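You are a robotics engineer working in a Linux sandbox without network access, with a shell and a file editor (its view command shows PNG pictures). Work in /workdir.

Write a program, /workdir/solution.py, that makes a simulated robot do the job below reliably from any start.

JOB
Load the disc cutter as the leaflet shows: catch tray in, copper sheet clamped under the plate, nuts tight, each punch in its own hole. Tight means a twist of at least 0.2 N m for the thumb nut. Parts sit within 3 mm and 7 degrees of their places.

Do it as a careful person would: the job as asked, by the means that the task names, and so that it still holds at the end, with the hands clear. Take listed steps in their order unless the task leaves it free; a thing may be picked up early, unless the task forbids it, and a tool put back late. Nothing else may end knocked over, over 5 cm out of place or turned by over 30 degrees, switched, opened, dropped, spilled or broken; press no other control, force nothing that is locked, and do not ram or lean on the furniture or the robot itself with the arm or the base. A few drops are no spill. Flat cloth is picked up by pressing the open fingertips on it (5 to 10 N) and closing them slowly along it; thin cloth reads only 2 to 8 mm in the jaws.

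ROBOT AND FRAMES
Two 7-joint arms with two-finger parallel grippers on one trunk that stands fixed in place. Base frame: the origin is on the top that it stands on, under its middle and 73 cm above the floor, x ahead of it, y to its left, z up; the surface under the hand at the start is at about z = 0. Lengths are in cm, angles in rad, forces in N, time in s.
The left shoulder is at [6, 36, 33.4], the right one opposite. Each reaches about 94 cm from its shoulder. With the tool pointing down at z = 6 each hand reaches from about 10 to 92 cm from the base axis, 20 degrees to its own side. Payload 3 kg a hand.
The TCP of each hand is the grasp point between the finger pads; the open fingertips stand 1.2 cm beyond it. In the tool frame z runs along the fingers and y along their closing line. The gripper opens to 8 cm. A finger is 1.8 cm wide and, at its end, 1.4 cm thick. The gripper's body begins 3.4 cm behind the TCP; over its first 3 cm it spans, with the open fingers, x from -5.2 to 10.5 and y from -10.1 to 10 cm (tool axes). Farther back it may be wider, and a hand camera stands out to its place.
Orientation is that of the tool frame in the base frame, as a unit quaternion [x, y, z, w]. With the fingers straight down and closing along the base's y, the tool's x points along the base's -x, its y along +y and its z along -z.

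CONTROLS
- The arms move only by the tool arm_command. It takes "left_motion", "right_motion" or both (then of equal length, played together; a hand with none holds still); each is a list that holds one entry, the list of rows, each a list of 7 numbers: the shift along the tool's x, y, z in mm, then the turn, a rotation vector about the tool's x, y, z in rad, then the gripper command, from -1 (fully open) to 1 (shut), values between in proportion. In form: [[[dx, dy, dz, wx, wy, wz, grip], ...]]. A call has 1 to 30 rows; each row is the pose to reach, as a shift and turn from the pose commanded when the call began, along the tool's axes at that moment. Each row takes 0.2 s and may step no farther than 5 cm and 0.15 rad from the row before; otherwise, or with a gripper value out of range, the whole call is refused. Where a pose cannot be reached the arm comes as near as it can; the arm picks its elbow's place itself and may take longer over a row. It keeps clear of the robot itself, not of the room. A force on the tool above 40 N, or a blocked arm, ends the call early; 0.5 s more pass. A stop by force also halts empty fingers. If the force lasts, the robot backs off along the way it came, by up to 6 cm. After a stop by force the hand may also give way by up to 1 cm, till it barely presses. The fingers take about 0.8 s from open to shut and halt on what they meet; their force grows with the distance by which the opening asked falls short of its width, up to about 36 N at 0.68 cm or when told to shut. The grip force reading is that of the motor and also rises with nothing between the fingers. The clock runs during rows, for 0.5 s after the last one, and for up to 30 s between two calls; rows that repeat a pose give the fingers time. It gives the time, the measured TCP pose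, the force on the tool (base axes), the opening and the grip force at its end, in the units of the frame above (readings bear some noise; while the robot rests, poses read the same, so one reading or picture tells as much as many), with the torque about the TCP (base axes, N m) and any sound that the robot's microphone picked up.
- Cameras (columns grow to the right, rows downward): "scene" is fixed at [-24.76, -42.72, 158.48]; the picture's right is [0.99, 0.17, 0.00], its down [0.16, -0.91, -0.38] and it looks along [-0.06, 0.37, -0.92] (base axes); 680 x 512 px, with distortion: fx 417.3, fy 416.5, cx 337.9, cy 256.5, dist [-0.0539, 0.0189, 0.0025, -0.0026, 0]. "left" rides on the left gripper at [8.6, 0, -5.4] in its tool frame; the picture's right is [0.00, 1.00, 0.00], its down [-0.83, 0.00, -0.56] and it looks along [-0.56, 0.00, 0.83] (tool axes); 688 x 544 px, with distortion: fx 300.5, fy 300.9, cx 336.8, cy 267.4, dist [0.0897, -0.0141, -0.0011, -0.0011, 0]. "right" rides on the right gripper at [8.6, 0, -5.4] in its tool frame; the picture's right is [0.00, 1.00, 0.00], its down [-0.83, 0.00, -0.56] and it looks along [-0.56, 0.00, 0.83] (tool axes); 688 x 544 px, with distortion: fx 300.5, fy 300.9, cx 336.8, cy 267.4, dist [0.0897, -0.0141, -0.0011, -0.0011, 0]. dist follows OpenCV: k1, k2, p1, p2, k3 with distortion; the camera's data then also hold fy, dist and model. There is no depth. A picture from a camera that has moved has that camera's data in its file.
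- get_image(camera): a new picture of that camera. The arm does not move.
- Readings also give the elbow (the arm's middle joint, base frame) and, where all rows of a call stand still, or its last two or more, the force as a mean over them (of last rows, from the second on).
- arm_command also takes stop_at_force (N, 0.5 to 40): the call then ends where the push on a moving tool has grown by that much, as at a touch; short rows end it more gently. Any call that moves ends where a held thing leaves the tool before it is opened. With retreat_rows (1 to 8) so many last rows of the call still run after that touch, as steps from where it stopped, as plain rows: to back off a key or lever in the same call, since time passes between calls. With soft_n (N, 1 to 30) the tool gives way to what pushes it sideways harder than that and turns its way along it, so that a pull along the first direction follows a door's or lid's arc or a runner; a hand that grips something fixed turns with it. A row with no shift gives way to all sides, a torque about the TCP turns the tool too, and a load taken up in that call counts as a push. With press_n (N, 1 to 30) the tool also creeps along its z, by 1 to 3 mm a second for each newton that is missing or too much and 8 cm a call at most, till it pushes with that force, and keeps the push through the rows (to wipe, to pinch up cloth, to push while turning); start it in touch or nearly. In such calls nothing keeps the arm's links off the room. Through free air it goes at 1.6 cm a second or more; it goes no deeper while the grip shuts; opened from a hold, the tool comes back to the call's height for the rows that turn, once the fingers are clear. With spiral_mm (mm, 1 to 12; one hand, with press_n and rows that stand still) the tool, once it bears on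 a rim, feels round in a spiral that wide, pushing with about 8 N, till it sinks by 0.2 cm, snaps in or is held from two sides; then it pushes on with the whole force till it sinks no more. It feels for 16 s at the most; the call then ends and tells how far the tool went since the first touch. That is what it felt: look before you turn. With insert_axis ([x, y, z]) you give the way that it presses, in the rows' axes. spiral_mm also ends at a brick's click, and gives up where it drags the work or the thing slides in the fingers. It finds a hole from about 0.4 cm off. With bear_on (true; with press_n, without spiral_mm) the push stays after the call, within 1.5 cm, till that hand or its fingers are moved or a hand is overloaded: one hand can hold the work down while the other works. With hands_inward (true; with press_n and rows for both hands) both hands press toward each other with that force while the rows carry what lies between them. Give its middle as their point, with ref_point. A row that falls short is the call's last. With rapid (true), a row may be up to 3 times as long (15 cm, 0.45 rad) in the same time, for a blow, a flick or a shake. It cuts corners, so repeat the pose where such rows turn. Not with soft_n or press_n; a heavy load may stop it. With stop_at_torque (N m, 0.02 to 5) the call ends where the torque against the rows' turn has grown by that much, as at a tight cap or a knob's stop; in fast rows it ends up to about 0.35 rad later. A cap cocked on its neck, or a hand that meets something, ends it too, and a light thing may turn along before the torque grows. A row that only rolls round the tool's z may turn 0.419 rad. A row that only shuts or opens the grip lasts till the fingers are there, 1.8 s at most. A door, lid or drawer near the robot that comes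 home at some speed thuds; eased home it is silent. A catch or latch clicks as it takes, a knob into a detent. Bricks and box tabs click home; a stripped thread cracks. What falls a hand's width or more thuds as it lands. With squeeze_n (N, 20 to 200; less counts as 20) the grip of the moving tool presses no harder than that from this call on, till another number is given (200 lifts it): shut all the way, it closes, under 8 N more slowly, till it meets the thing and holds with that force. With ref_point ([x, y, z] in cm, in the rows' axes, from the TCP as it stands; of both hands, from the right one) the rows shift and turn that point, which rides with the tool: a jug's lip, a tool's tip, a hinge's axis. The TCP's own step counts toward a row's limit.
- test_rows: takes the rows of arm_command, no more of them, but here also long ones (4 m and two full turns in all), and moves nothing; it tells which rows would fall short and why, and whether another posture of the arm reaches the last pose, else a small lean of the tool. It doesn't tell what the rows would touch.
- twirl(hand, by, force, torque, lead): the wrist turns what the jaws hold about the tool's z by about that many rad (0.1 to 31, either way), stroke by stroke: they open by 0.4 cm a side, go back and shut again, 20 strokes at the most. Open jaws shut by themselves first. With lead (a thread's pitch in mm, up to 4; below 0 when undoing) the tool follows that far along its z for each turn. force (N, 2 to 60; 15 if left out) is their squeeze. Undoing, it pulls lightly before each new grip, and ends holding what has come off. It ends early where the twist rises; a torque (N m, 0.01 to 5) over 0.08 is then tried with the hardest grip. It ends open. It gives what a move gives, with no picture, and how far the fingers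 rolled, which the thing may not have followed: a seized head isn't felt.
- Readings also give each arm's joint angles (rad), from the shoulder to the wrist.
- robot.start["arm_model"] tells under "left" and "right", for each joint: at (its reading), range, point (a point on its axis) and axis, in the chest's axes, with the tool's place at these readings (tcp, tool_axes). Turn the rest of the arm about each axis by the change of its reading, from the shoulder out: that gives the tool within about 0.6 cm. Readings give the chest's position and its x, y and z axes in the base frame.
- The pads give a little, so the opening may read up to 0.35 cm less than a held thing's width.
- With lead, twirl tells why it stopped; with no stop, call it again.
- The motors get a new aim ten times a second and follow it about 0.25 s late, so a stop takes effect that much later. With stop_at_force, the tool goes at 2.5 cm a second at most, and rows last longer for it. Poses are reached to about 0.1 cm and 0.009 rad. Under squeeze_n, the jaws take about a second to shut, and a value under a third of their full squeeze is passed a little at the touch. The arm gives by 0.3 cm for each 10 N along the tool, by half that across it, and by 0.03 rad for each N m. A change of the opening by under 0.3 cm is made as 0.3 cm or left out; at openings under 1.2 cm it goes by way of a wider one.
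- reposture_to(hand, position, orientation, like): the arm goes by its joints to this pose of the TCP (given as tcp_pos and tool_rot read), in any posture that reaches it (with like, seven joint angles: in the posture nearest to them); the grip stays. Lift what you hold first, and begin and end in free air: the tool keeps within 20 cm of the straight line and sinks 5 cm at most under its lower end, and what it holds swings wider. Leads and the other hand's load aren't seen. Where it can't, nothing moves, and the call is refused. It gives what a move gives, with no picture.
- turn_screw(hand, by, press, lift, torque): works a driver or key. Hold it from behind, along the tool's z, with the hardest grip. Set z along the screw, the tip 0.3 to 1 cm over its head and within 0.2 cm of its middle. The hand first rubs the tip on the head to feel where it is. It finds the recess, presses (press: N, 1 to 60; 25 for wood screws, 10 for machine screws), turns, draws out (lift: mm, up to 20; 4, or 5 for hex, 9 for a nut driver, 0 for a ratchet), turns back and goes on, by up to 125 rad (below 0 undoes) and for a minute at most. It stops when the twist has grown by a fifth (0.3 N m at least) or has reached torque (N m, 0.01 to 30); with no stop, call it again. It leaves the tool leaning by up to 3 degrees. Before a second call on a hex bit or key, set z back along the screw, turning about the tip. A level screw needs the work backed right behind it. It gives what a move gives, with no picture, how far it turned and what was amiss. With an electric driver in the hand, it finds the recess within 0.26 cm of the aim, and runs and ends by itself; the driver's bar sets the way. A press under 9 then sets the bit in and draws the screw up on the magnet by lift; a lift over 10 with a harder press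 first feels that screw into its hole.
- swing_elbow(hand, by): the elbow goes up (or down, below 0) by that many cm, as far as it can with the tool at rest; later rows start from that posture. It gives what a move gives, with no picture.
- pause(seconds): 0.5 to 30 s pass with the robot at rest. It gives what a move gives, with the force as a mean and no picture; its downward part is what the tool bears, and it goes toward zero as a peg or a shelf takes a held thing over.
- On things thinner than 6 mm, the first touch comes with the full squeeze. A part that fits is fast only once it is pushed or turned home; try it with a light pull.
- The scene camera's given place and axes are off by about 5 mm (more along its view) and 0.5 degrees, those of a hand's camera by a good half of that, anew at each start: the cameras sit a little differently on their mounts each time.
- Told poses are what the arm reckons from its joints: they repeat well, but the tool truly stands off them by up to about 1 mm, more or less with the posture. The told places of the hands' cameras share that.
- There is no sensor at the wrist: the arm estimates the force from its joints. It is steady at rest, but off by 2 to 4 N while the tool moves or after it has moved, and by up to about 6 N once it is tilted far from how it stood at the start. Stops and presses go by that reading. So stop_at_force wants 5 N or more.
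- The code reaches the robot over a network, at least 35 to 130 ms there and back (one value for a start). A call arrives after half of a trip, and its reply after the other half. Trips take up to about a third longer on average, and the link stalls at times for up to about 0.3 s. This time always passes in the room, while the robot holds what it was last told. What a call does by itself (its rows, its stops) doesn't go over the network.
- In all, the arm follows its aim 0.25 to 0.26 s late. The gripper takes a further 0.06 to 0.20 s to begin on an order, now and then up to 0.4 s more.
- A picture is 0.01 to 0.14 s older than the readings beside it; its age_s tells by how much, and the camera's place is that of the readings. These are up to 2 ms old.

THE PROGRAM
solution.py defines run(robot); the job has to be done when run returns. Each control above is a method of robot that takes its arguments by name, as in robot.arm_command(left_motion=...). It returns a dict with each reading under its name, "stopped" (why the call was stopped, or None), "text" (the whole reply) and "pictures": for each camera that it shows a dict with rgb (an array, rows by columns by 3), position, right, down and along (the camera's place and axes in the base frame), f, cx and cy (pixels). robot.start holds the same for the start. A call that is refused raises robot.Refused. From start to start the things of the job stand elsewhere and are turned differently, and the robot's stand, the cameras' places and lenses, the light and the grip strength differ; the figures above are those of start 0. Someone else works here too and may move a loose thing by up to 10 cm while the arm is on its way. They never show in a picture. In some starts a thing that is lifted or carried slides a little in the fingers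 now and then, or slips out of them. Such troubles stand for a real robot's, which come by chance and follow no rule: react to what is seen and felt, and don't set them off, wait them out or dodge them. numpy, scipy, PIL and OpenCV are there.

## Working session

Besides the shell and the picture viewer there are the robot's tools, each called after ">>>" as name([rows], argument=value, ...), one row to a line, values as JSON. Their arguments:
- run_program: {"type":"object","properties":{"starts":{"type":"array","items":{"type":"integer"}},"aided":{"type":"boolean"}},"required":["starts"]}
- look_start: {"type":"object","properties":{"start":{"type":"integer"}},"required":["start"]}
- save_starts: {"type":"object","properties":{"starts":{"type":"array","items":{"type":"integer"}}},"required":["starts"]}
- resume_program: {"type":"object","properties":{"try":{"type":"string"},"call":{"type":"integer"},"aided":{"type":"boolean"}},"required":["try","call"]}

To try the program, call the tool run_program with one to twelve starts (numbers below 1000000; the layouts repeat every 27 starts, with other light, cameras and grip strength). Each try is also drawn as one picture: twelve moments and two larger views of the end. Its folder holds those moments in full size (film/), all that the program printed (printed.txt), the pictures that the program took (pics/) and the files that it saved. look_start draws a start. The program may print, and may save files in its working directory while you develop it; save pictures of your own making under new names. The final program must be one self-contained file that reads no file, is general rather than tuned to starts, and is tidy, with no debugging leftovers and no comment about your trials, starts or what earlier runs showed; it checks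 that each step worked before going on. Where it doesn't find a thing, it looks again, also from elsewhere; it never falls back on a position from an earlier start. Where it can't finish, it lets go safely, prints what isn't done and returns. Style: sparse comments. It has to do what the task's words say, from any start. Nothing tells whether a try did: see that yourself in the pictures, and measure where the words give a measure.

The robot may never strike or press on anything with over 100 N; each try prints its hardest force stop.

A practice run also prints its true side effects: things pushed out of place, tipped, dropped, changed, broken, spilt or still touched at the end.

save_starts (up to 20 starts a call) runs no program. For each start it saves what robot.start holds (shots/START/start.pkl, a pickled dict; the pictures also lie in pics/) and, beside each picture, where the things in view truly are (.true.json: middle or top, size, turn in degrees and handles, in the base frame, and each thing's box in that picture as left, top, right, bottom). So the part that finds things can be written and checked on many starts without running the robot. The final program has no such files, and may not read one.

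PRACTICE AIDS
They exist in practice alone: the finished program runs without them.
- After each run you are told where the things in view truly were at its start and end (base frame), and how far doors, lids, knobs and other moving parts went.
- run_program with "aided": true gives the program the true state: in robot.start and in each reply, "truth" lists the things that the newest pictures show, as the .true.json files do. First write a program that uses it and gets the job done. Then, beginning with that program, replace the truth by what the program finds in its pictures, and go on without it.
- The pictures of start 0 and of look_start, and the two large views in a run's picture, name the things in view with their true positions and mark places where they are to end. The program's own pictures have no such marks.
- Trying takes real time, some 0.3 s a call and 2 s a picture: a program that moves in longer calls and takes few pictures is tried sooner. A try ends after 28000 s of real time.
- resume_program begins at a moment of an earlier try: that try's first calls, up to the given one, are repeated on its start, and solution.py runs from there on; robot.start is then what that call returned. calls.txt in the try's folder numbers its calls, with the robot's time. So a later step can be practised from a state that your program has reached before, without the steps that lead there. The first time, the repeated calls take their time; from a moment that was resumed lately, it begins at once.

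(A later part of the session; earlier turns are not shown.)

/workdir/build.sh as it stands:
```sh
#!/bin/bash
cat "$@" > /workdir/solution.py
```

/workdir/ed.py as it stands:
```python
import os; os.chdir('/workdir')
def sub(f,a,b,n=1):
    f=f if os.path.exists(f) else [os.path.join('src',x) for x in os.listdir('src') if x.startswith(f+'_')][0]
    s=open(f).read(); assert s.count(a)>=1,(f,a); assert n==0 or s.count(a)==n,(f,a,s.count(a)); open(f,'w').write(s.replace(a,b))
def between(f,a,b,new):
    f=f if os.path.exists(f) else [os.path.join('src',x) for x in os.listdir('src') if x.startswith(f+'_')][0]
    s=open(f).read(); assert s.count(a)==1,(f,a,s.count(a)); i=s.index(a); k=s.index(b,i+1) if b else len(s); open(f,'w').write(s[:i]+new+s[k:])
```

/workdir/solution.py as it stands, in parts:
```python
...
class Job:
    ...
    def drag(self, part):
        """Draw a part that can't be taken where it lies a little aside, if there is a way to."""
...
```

```bash
cd /workdir; cat src/i_job.py
```

```text
# ---------------------------------------------------------------- the job

OVERVIEWS = (((37, -2, 33), 0, 20), ((30, 8, 36), 0, 15), ((40, -18, 36), 20, 15))
SURVEY = (((2, 26, 30), 0, 20), ((14, 25, 30), 0, 8), ((-6, 9, 30), 180, 12), ((-8, -6, 26), 90, 5),
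          ((3, 0, 15), 0, 0), ((0, 1, 15), 90, 0), ((-3, 0, 15), 180, 0))
SEARCH = (((0, 12, 22), 0, 5), ((20, 30, 32), -30, 0), ((-14, 0, 24), 135, 5), ((4, 30, 24), 150, 10), ((6, 2, 22), 45, 10))
THREAD_PITCH, STROKE = 0.125, 2.4
SNUG, ENOUGH, TIGHT = 0.08, 0.22, 0.3


def entry_of(part):
    """How far above its seat a part may first touch the cutter."""
    return {TRAY: 2.0, SHEET: STUD_TOP - DIE_TOP, PLATE: STUD_TOP - SHEET_TOP, NUT: NUT_DROP}.get(part.shape, PLATE_TOP - SHEET_TOP)


class Job:
    def __init__(self, robot):
        self.link = Link(robot)
        self.left, self.right = arms = [Arm(self.link, name) for name in HANDS]
        self.left.other, self.right.other = self.right, self.left
        self.bench = Bench(trunk_of(arms))
        self.chooser = Chooser(self.bench, arms[::-1])
        self.arm = self.right
        self.held = self.grip = self.taken = self.origin = self.inspector = None

    # ---- moving and looking

    def planner(self, arm):
        return Planner(arm, arm.other, arm.other.joints, self.bench, [self.held])

    def park(self, arm):
        """Take the arm out of the way; at a pinch it is left to the robot to keep clear of itself."""
        planner = self.planner(arm)
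        if np.abs(arm.joints - REST).max() > 0.05 and not planner.travel(REST):
            planner.other, planner.trunk = [], []
            if not planner.travel(REST):
                raise Trouble(f'the {arm.name} arm found no way back')

    def go(self, arm, posture):
        self.park(arm.other)
        self.arm = arm
        return self.planner(arm).travel(posture)

    def view_from(self, tools, *arms):
        """A list with the view from the first of these tool poses that an arm gets to, or an empty one."""
        for arm in arms or (self.arm, self.arm.other):
            for posture in Planner(arm, arm.other, REST, self.bench).lookouts(tools)[:3]:
                if self.go(arm, posture):
                    arm.jaws(8)
                    return [arm.look()]
        return []

    def tour(self, stations):
        views = []
        for arm in (self.arm, self.arm.other):
            for (x, y, z), yaw, lean in stations:
                tools = [self.bench.board @ pose((x + dx, arm.side * (y - dy), z + dz), tool_axes(-arm.side * yaw, lean))
                         for dx, dy, dz in ((0, 0, 0), (0, 0, 3), (3, 3, 3), (-4, 3, 3), (6, 6, 3), (10, 6, 3))]
                views += self.view_from(tools, arm)
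        return views

    def close_views(self, part):
        """Views of a part from two sides; those of a lying punch face its ends."""
        along = math.degrees(math.atan2(part.T[1, 2], part.T[0, 2])) if tilt_of(part.T) > 10 else 0
        views = []
        for direction in (0, 180) if part.size and tilt_of(part.T) > 45 else (45, 135):
            views += self.view_from([pose(part.middle, tool_axes(along + direction + off, lean)) @ pose(-back * Z)
                                     for off in (0, 30, -30, 60, -60, 180) for lean in (-12, 8) for back in (10, 14)])
        return views

    def first_look(self):
        for arm in (self.left, self.right):
            arm.move(moved(arm.tool, max(1, 37 - arm.tool[2, 3]) * Z), pace=3)
        views = []
        for place, yaw, lean in OVERVIEWS:
            views += self.view_from([pose(place, tool_axes(yaw, lean))], self.right)
            if views and self.bench.find_board(views):
                return views
        raise Trouble('the work board was not found')

    def survey(self):
        """Find everything that is not in its seat."""
        bench, self.inspector = self.bench, None
        views = (self.first_look() if bench.board is None else []) + self.tour(SURVEY)
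        if not bench.find_cutter(views):
            views += self.tour(SEARCH)
            if not bench.find_cutter(views):
                raise Trouble('the cutter was not found')
        for lens in (self.left.lens, self.right.lens):
            if not lens.mount.any():
                fit(CUTTER, bench.cutter.T, [view for view in views if view.lens is lens], LEVEL, (12, 8, 5, 3, 2, 2), lens=lens)
        bench.track_cutter(views, LEVEL)
        bench.board = fit(BOARD, bench.board, views, LEVEL, (5, 3))
        bench.find_surroundings(views)
        near = nearest_views(views, bench.cutter.middle)
        for part in bench.parts:
            if part.T is not None and not part.done and not (part.tried and bench.take_as_seated(part, near)):
                part.T = None
        if bench.plate.done and not bench.sheet.done:
            bench.plate.done = bench.plate.tried = False
            bench.sheet.T, bench.sheet.score = bench.seats(bench.sheet)[0], 1.0
        bench.find_parts(views)
        for part in [bench.tray] + [bench.sheet] * (not bench.plate.done):
            if part.done and not bench.check_seat(part, near) and not bench.check_seat(part, self.inspect()):
                part.T, part.done = None, False
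        if any(part.T is None for part in bench.parts):
            views += self.tour(SEARCH)
            bench.find_parts(views)
        doubtful = [part for part in bench.parts if part.T is not None and not part.done
                    and (part.score < 0.5 or tilt_of(part.T) > (1 if part.round else 20))]
        for part in doubtful:
            views += self.close_views(part)
        for part in doubtful:
            part.T = None
        if doubtful:
            bench.find_parts(views)
        if bench.sheet.home is None:
            bench.sheet.home = bench.sheet.T

    # ---- taking and putting

    def hold(self, T):
        """Note the pose that the held part has now."""
        self.held.T = T
        self.grip.tool = inverse(T) @ self.arm.tool
        self.arm.load = apply(inverse(self.grip.tool), self.held.shape.points[::2])

    def grasp(self, arm, part, grip):
        """Note that the jaws have shut on the part, which draws it square between them."""
        gripped = inverse(arm.tool) @ part.T @ grip.tool
        squared = pose(gripped[:3, 3] * [1, 0, 1], swing_onto(gripped[:3, 1], Y) @ gripped[:3, :3])
        self.arm, self.held, self.grip = arm, part, grip
        self.hold(arm.tool @ squared @ inverse(grip.tool))
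        self.taken = grip.tool

    def reach_for(self, arm, part, grip, end):
        """Bring the open jaws around the part."""
        bench, hover = self.bench, end.T @ grip.approach @ pose(-HOVER * Z)
        if not (self.go(arm, end.posture) and arm.reaches(end.T @ grip.approach)):
            self.chooser.barred.append((arm, hover))
            return False
        arm.jaws(grip.opening)
        part.T, views = end.T, []
        for _ in range(2):
            views.append(arm.look())
            if not bench.track(part, views):
                raise Trouble(f'the {part.name} is not where it was')
            if len(views) == 1 and apart(part.T, end.T)[0] > 0.8:
                return False
            tool = part.T @ grip.approach
            tool = moved(tool, max(0.15 - gap(apply(tool, finger_points(grip.opening)), bench.supports()), 0) * Z)
            if apart(tool, arm.tool)[0] > 0.07 and not arm.ease(*[tool @ pose(-4 * Z), tool][len(views) - 1:]):
                self.chooser.barred.append((arm, hover))
                raise Trouble(f'the fingers did not get around the {part.name}')
        return True

    def take(self, move):
        arm, part, grip = move.arm, move.part, copy.copy(move.grip)
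        if not self.reach_for(arm, part, grip, move.pick):
            return False
        arm.jaws(0, squeeze_n=grip.squeeze)
        if part.size == grip.width:
            same = min(self.bench.punches, key=lambda punch: abs(punch.size - 0.04 - arm.width))
            if arm.width > 0.7 and not same.done:
                part.T, same.T = same.T, part.T
                part, grip.width = same, same.size
        if abs(arm.width - grip.width + 0.05) > 0.25:
            raise Trouble(f'the jaws did not shut properly on the {part.name}')
        grip.askew |= part.shape is PLATE and tilt_of(part.T) > 3
        self.origin, part.tried = part.T, False
        self.grasp(arm, part, grip)
        way = [T @ self.grip.tool for T in self.chooser.way_out(part, part.T)]
        if not arm.ease(way[0], way[-1], force=18) and apart(arm.tool, way[-1])[0] > 2:
            raise Trouble(f'the {part.name} did not come free')
        return True

    def sight(self, final):
        """Measure how the part sits in the fingers, and where the cutter is."""
        arm, part, bench = self.arm, self.held, self.bench
        view = arm.look()
        if arm.width < self.grip.width - 0.5:
            raise Trouble(f'the {part.name} is no longer in the fingers')
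        self.hold(arm.tool @ inverse(self.grip.tool))
        others = bench.screens(part)
        if not self.grip.askew and agreement(part.shape, part.T, [view], others)[1] > 20:
            score, T = fit_in_jaws(part.shape, arm.tool @ inverse(self.taken), part.T, view, others)
            if score > 0.2:
                self.hold(T)
        if final and not bench.track_cutter([view]):
            raise Trouble('the cutter is not where it was')
        return view

    def hand_over(self):
        """Pass a part that was taken lying or upside down to the other hand, which takes it by its top."""
        giver, taker, part = self.arm, self.arm.other, self.held
        self.sight(False)
        relay = relay_for(part, self.grip)
        postures = relay and self.chooser.meeting(giver, part, self.grip, relay)
        if not (postures and self.go(giver, postures[0]) and self.planner(taker).travel(postures[1])):
            raise Trouble('the hands could not be brought together')
        taker.jaws(relay.opening)
        views = [self.sight(False), taker.look()]
        score, T = best_fit(part.shape, [part.T], views, (0.4, 0.4, 0.4, 4, 4, 4), finger_solids(giver.tool, giver.width))
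        if score > 0.35:
            self.hold(T)
        hover = part.T @ relay.tool @ pose(-HOVER * Z)
        there = taker.ease(hover) and taker.ease(part.T @ relay.tool, pace=0.3)
        if there:
            taker.jaws(0, squeeze_n=relay.squeeze)
        if not there or abs(taker.width - relay.width + 0.03) > 0.17:
            taker.jaws(relay.opening)
            taker.ease(hover, force=12)
            raise Trouble(f'the {part.name} could not be passed on')
        self.grasp(taker, part, relay)
        giver.load = NOTHING
        giver.jaws(relay.width + 1.2)
        giver.ease(giver.tool @ pose(-HOVER * Z), force=12)

    def lower(self, goal, final):
        """Bring the part down from just above the goal; True if it got there."""
        arm, part = self.arm, self.held
        tool = goal @ self.grip.tool

        def short():
            return arm.tool[2, 3] - tool[2, 3]

        if final and part is self.bench.tray:
            front, _, home = (T @ self.grip.tool for T in run_in(part, goal, final)[-3:])
            if arm.ease(front, pace=0.15) and (arm.ease(home, pace=0.25) or apart(arm.tool, home)[0] < 0.4):
                return True
            arm.ease(front, force=12)
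            return False
        if part is self.bench.sheet:
            return arm.ease(moved(tool, -0.02 * Z), pace=0.12, force=7)
        if not final:
            arm.ease(moved(tool, -1.2 * Z), pace=0.12, force=7)
            return True
        for force in (7, 10, 14):
            if arm.ease(moved(tool, -0.9 * Z), pace=0.12, force=force):
                return False
            if short() < 0.35:
                break
            if short() > entry_of(part) - 0.3:
                arm.wait(3, press_n=10, spiral_mm=3, insert_axis=(-arm.tool[2, :3]).tolist())
                break
        return short() < 0.45

    def put(self, end, goals, final):
        """Set the held part down at the end that was planned, or at another goal if it has slid."""
        arm, part, bench = self.arm, self.held, self.bench
        entry = (entry_of(part) if final else 0.6) + 0.6
        planned, failures = self.grip.tool, 0
        self.sight(False)
        for _ in range(10):
            if end is None or not all(np.less(apart(planned, self.grip.tool), (0.3, 5))):
                goals = self.chooser.seats(part) if final else goals
                end, planned = self.chooser.place_end(arm, part, self.grip, goals, final, bench.parts), self.grip.tool
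                if end is None:
                    break
            if not self.go(arm, end.posture):
                self.chooser.barred.append((arm, run_in(part, end.T, final)[0] @ planned))
                end = None
                continue
            frame = inverse(bench.cutter.T)
            for look in range(4):
                self.sight(final)
                goal = bench.cutter.T @ frame @ end.T
                above = run_in(part, goal, final)[0] @ pose((entry - HOVER) * Z) @ self.grip.tool
                correction = apart(arm.tool, above)
                steady = all(np.less(apart(planned, self.grip.tool), (0.3, 5)))
                if not steady or not arm.ease(above) or look and correction[0] < 0.2 and correction[1] < 1.5:
                    break
            end.T = goal
            if steady and apart(arm.tool, above)[0] < 0.2 and self.lower(goal, final):
                return self.release()
            arm.ease(run_in(part, goal, final)[0] @ planned, force=15)
            failures += steady
            if failures == 3:
                break
        raise Trouble(f'the {part.name} could not be set down where it should go')

    def release(self):
        arm, part = self.arm, self.held
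        part.T = arm.tool @ inverse(self.grip.tool)
        self.held, arm.load = None, NOTHING
        arm.jaws(min(self.grip.width + 1.0, 8))
        arm.ease(arm.tool @ pose(-HOVER * Z), force=12)

    def inspect(self, *arms):
        """A view of the whole cutter from its front."""
        bench = self.bench
        tools = [bench.cutter.T @ pose((x, y, z), tool_axes(yaw, 0))
                 for yaw in (0, 25, -25, 180) for x, y, z in ((2, 0, 16), (2, -4, 16), (5, -6, 18))]
        views = self.view_from(tools, *arms)
        if not views or not bench.track_cutter(views):
            raise Trouble('the cutter could not be checked')
        self.inspector = self.arm
        return views

    def confirm(self, part):
        """Check that the part is in its seat, and that those beside it have not been shifted."""
        bench, views = self.bench, self.inspect()
        if not bench.take_as_seated(part, views):
            raise Trouble(f'the {part.name} is not properly in its place')
        for other in [bench.sheet] if part is bench.plate else bench.punches if part.size else []:
            if other.done and other is not part and not bench.check_seat(other, views):
                other.done = False
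                raise Trouble(f'the {other.name} has shifted')

    def carry_out(self, move):
        if move.final and not move.part.round and self.inspector is not move.arm:
            # These parts hide the cutter while they are held, and each arm reckons places a little differently.
            place = inverse(self.bench.cutter.T) @ move.place.T
            self.inspect(move.arm, move.arm.other)
            move.place.T = self.bench.cutter.T @ place
        if not self.take(move):
            return
        part = self.held
        part.tried = move.final
        if move.grip.relay:
            self.hand_over()
        self.put(move.place if part is move.part or not move.final else None, move.goals, move.final)
        if move.final:
            return self.confirm(part)
        part.T = self.bench.levelled(part, part.T)
        if not self.bench.track(part, [self.arm.look()]):
            raise Trouble(f'the {part.name} did not stay where it was put')

    def drag(self, part):
        """Draw a part that can't be taken where it lies a little aside, if there is a way to."""
        end, arm = min(self.chooser.drag_ends(part), key=lambda choice: choice[0].cost, default=(None, None))
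        if end and self.go(arm, end.posture):
            _, near, touch, _, drawn, _ = end.T
            shift = drawn[:3, 3] - touch[:3, 3]
            self.chooser.drawn.append((part.T[:3, 3], unit(shift)))
            arm.jaws(0)
            touched = arm.ease(near) and not arm.ease(moved(touch, -2 * Z), pace=0.2, force=6)
            for _ in range(3 * touched):
                rest = shift - (arm.tool - touch)[:3, 3] * [1, 1, 0]
                if not arm.move(*[arm.tool] * 4, moved(arm.tool, rest), pace=0.2, stop_at_force=30,
                                press_n=12 if part.shape is PLATE else 8, insert_axis=(-arm.tool[2, :3]).tolist()):
                    break
            arm.ease(moved(arm.tool, HOVER * Z), force=20)

    # ---- the nuts

    def wind_up(self, by, height):
        """Roll the open hand back, so that a stroke stays in the middle of the wrist's range and the elbow keeps its place."""
        arm = self.arm
        back, sink = arm.chain.middle[6] - by / 2 - arm.joints[6], arm.tool[2, 3] - height
        arm.roll([(sink * share, back * share, arm.opening) for share in np.linspace(0, 1, 12)])

    def spin(self, way):
        """Run the nut between the open fingers so far down its free thread."""
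        arm, angle = self.arm, math.tau * way / THREAD_PITCH
        count = math.ceil(angle / STROKE)
        by, sink, shares = angle / count, way / count, [*np.linspace(0, 1, 7), 1]
        self.wind_up(by, arm.tool[2, 3])
        for _ in range(count):
            arm.roll([(sink * share, by * share, 0) for share in shares]
                     + [(sink, by * share, arm.opening) for share in shares[::-1]], squeeze_n=20)

    def twirl(self, by, torque, height):
        """One stroke on the nut between the open fingers; True if it took the torque."""
        self.wind_up(by, height)
        reply = self.link.call('twirl', hand=self.arm.name, by=by, torque=torque, force=15 if torque == SNUG else 40,
                               lead=math.copysign(10 * THREAD_PITCH, by))
        return 'twist' in (reply['stopped'] or '')

    def rise_of(self, nut):
        """Look how high a nut stands over the plate."""
        bench, views = self.bench, [self.arm.look()]
        if not (bench.track_cutter(views) and bench.check_seat(nut, views)):
            nut.done, nut.twist = False, 0
            raise Trouble('a nut is not on its stud')
        return max(nut.T[2, 3] - bench.seats(nut)[0][2, 3], 0)

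    def screw(self, nut, torque):
        """Turn a nut down its stud till it takes this torque or the fingers slip. One that is only snug is eased again."""
        bench, grip = self.bench, Grip(pose(1.7 * Z, tool_axes(0)), 2 * NUT_RADIUS, play=1.2)
        ends = [(self.chooser.pick_end(arm, nut, grip, bench.parts), arm) for arm in (self.right, self.left)]
        end, arm = min((e for e in ends if e[0]), key=lambda e: e[0].cost + (e[1] is self.left), default=(None, None))
        if end is None or not self.go(arm, end.posture):
            raise Trouble('no hand gets to a nut on its stud')
        arm.jaws(grip.opening)
        way = max(self.rise_of(nut) - 0.1, 0.01)
        seat = min(bench.seats(nut), key=lambda T: apart(T, nut.T)[0]) @ grip.tool
        if not arm.ease(pose(seat[:3, 3] + way * Z, end.T[:3, :3] @ grip.tool[:3, :3])):
            raise Trouble('the fingers did not get around a nut')
        self.spin(way)
        arm.wait(squeeze_n=200)
        twirl = functools.partial(self.twirl, height=seat[2, 3])
        felt = any(twirl(STROKE, torque) for _ in range(6))
        if torque < TIGHT:
            twirl(-3, TIGHT)
        elif not felt:
            # A weak grip slips first: ease the nut, feel it take the least that will do, then turn till the grip slips again.
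            twirl(-1.2, TIGHT)
            felt = any(twirl(STROKE, ENOUGH) for _ in range(4))
            twirl(STROKE, TIGHT)
        arm.ease(arm.tool @ pose(-HOVER * Z), force=12)
        if self.rise_of(nut) > 0.25:
            raise Trouble('a nut did not screw down')
        nut.twist, nut.felt = torque, felt

    def tighten(self):
        """Both nuts go down before either is tight, or the plate would tip up about the sheet's end."""
        one, two = self.bench.nuts
        for nut, torque in ((two, SNUG), (one, TIGHT), (two, TIGHT)):
            if nut.twist < torque:
                self.screw(nut, torque)

    # ---- the whole

    def step(self):
        """Do the next thing that is needed; False when all is done."""
        bench = self.bench
        for stage in ([bench.tray], [bench.sheet], [bench.plate], bench.nuts, bench.punches):
            waiting = [part for part in stage if not part.done]
            if waiting:
                known = sorted((part for part in waiting if part.T is not None), key=lambda part: part.failures // 3)
                moves = (self.chooser.next_move(part) for part in known)
                move = next((move for move in moves if move), None)
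                if move is None:
                    if known and not self.chooser.barred:
                        self.drag(known[0])
                    self.chooser.barred.clear()
                    raise Trouble(f'the {waiting[0].name} ' + ('cannot be taken' if known else 'was not found'))
                try:
                    self.carry_out(move)
                except Trouble:
                    move.part.failures += 1
                    if move.part.failures > 1:
                        self.chooser.barred.append((move.arm, move.pick.T @ move.grip.approach @ pose(-HOVER * Z)))
                    raise
                return True
            if stage is bench.nuts and any(nut.twist < TIGHT for nut in stage):
                self.tighten()
                return True
        return False

    def clear_hands(self):
        """Put down what is held, open the jaws and rise."""
        arm, part = self.arm, self.held
        if part and arm.width > self.grip.width - 0.5:
            try:
                part.tried = False
                arm.ease(moved(arm.tool, 2 * Z), force=15)
                spots = self.chooser.spots(part, lying=part.round and abs(self.grip.tool[2, 2]) < 0.3 + 0.3 * bool(part.size))
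                self.put(None, spots + [(self.bench.levelled(part, self.origin), 1)], False)
            except Trouble:
                if arm.width > self.grip.width - 0.5:
                    arm.ease(moved(arm.tool, (1.4 - arm.tool[2, 3]) * Z), pace=0.2, force=6)
        self.held, arm.load = None, NOTHING
        if arm.opening == 0:
            arm.jaws(min(arm.width + 1.2, 8))
        if arm.tool[2, 3] < 14:
            back = arm.tool @ pose(-4 * Z)
            arm.ease(back, moved(back, max(14 - back[2, 3], 1) * Z), force=12)

    def undone(self):
        names = [part.name for part in self.bench.parts if not part.done]
        loose = any(nut.twist < TIGHT or not nut.felt for nut in self.bench.nuts)
        return [f'{name} not in place' for name in names] + ['nuts not felt to be tight'] * loose

    def work(self):
        """Step by step, with a new survey after each trouble, for as long as that gets the job further."""
        known, furthest, setbacks = False, 0, 0
        for _ in range(150):
            try:
                if not known:
                    self.clear_hands()
                    self.survey()
                    known = True
                if not self.step():
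                    break
            except Trouble as trouble:
                print(f'Trouble: {trouble}.')
                done = sum(part.done for part in self.bench.parts)
                known, furthest, setbacks = False, max(furthest, done), 1 if done > furthest else setbacks + 1
                if setbacks > 11:
                    break


def run(robot):
    job = Job(robot)
    job.work()
    try:
        job.clear_hands()
        job.park(job.arm)
    except Trouble as trouble:
        print(f'While leaving: {trouble}.')
    print('Not done: ' + ', '.join(job.undone()) + '.' if job.undone() else 'The disc cutter is loaded.')
```

```bash
cd /workdir; PYTHONPATH=. python - <<'E'
from ed import *
sub('i', """                    if known and not self.chooser.barred:
                        self.drag(known[0])
""", """                    for part in known[:1]:
                        part.failures += 1
                        if not self.chooser.barred or part.failures > 3:
                            self.drag(part)
""")
E
diff -r src src_040; ./build.sh src/*.py; python -c "import solution; print('ok')"; python -m pyflakes solution.py 2>&1 | head; grep -n "open(\|imwrite\|pickle\|truth" solution.py
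```

```text
diff -r src/i_job.py src_040/i_job.py
427,430c427,428
<                     for part in known[:1]:
<                         part.failures += 1
<                         if not self.chooser.barred or part.failures > 3:
<                             self.drag(part)
---
>                     if known and not self.chooser.barred:
>                         self.drag(known[0])
ok
python3.13: No module named pyflakes
```

>>> run_program(starts=[204,205])

```text
start 204: the program ran to its end; ended at 946 s after 490 calls; force stops 0; side effects: none; picture: runs/041_start204/film.png
truly, at the start (base frame, cm): catch tray middle [30.3, -16.4, 1.8], turned -90.0 degrees; copper sheet middle [29.0, 24.1, 2.2], turned -90.0 degrees; guide plate middle [43.4, 7.0, 2.3], turned 92.0 degrees; ten millimetre punch middle [43.6, 24.1, 3.5], turned -90.0 degrees; twelve millimetre punch middle [43.6, -11.3, 3.5], turned -90.0 degrees; fourteen millimetre punch middle [21.0, -15.8, 0.7], turned -89.0 degrees; nineteen millimetre punch middle [39.9, -8.8, 3.5], turned 111.0 degrees; twenty-two millimetre punch middle [16.0, 6.3, 2.6], turned -133.0 degrees; thumb nut middle [26.4, 9.9, 1.7], turned -99.0 degrees; thumb nut middle [19.9, 27.4, 0.8], turned -90.0 degrees; leaflet middle [60.6, 2.2, 13.3], turned -88.0 degrees; disc cutter base middle [33.6, 4.1, 4.5], turned -90.0 degrees; green work board middle [35.6, 4.1, 1.2], turned -90.0 degrees; blue cloth middle [45.1, -41.8, 1.6], its own corners [[49.8, -51.9, 0.5], [44.6, -42.2, 0.1], [36.0, -30.8, 0.1], [51.8, -43.8, 0.1]], 26% lying open
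truly, at the end (base frame, cm): catch tray middle [32.2, 4.2, 2.2], turned -90.0 degrees; copper sheet middle [33.6, 4.1, 5.2], turned -90.0 degrees; guide plate middle [33.6, 4.1, 5.8], turned -90.0 degrees; ten millimetre punch middle [33.6, 10.0, 7.8], turned -120.0 degrees; twelve millimetre punch middle [33.6, 8.2, 7.8], turned -105.0 degrees; fourteen millimetre punch middle [33.6, 6.2, 7.8], turned -150.0 degrees; sixteen millimetre punch middle [33.6, 4.0, 7.8], turned -124.0 degrees; nineteen millimetre punch middle [33.6, 1.6, 7.8], turned 98.0 degrees; twenty-two millimetre punch middle [33.6, -1.2, 7.8], turned -163.0 degrees; thumb nut middle [33.6, -4.5, 7.2], turned 149.0 degrees; thumb nut middle [33.7, 12.7, 7.2], turned -170.0 degrees
The disc cutter is loaded.

start 205: the program ran to its end; ended at 1077 s after 495 calls; force stops 0; side effects: none; picture: runs/041_start205/film.png
truly, at the start (base frame, cm): catch tray middle [29.5, -15.6, 1.8], turned -170.0 degrees; copper sheet middle [29.0, 24.1, 2.2], turned -90.0 degrees; guide plate middle [44.1, 4.1, 2.3], turned -90.0 degrees; ten millimetre punch middle [43.6, 24.1, 3.5], turned -90.0 degrees; fourteen millimetre punch middle [46.5, -8.1, 3.5], turned -98.0 degrees; sixteen millimetre punch middle [47.5, 21.2, 3.5], turned -116.0 degrees; nineteen millimetre punch middle [14.8, 4.9, 2.6], turned 65.0 degrees; twenty-two millimetre punch middle [42.2, 40.3, 2.6], turned 141.0 degrees; thumb nut middle [19.2, 15.5, 0.8], turned 57.0 degrees; thumb nut middle [24.0, 3.3, 1.7], turned -78.0 degrees; leaflet middle [62.4, -0.2, 13.3], turned -91.0 degrees; blue cloth middle [45.1, -41.9, 1.6], its own corners [[49.8, -51.9, 0.5], [44.6, -42.2, 0.1], [36.0, -30.8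, 0.1], [51.8, -43.8, 0.1]], 26% lying open; disc cutter base middle [33.6, 4.1, 4.5], turned -90.0 degrees; green work board middle [35.6, 4.1, 1.2], turned -90.0 degrees
truly, at the end (base frame, cm): catch tray middle [32.2, 4.1, 2.2], turned -91.0 degrees; copper sheet middle [33.6, 4.1, 5.2], turned -90.0 degrees; guide plate middle [33.6, 4.1, 5.8], turned -90.0 degrees; ten millimetre punch middle [33.7, 10.1, 7.8], turned -120.0 degrees; twelve millimetre punch middle [33.7, 8.2, 7.8], turned -89.0 degrees; fourteen millimetre punch middle [33.7, 6.2, 7.8], turned -51.0 degrees; sixteen millimetre punch middle [33.6, 4.0, 7.8], turned -133.0 degrees; nineteen millimetre punch middle [33.6, 1.6, 7.8], turned 18.0 degrees; twenty-two millimetre punch middle [33.6, -1.1, 7.8], turned -70.0 degrees; thumb nut middle [33.6, 12.7, 7.2], turned 32.0 degrees; thumb nut middle [33.6, -4.5, 7.2], turned -68.0 degrees
The disc cutter is loaded.
```

```bash
cd /workdir; cp solution.py solution_041.py; rm -rf src_041; cp -r src src_041; ls runs/041_start204 | head; cat runs/041_start204/printed.txt
```

```text
calls.txt
film
film.png
pics
printed.txt
solution.py
The disc cutter is loaded.
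```

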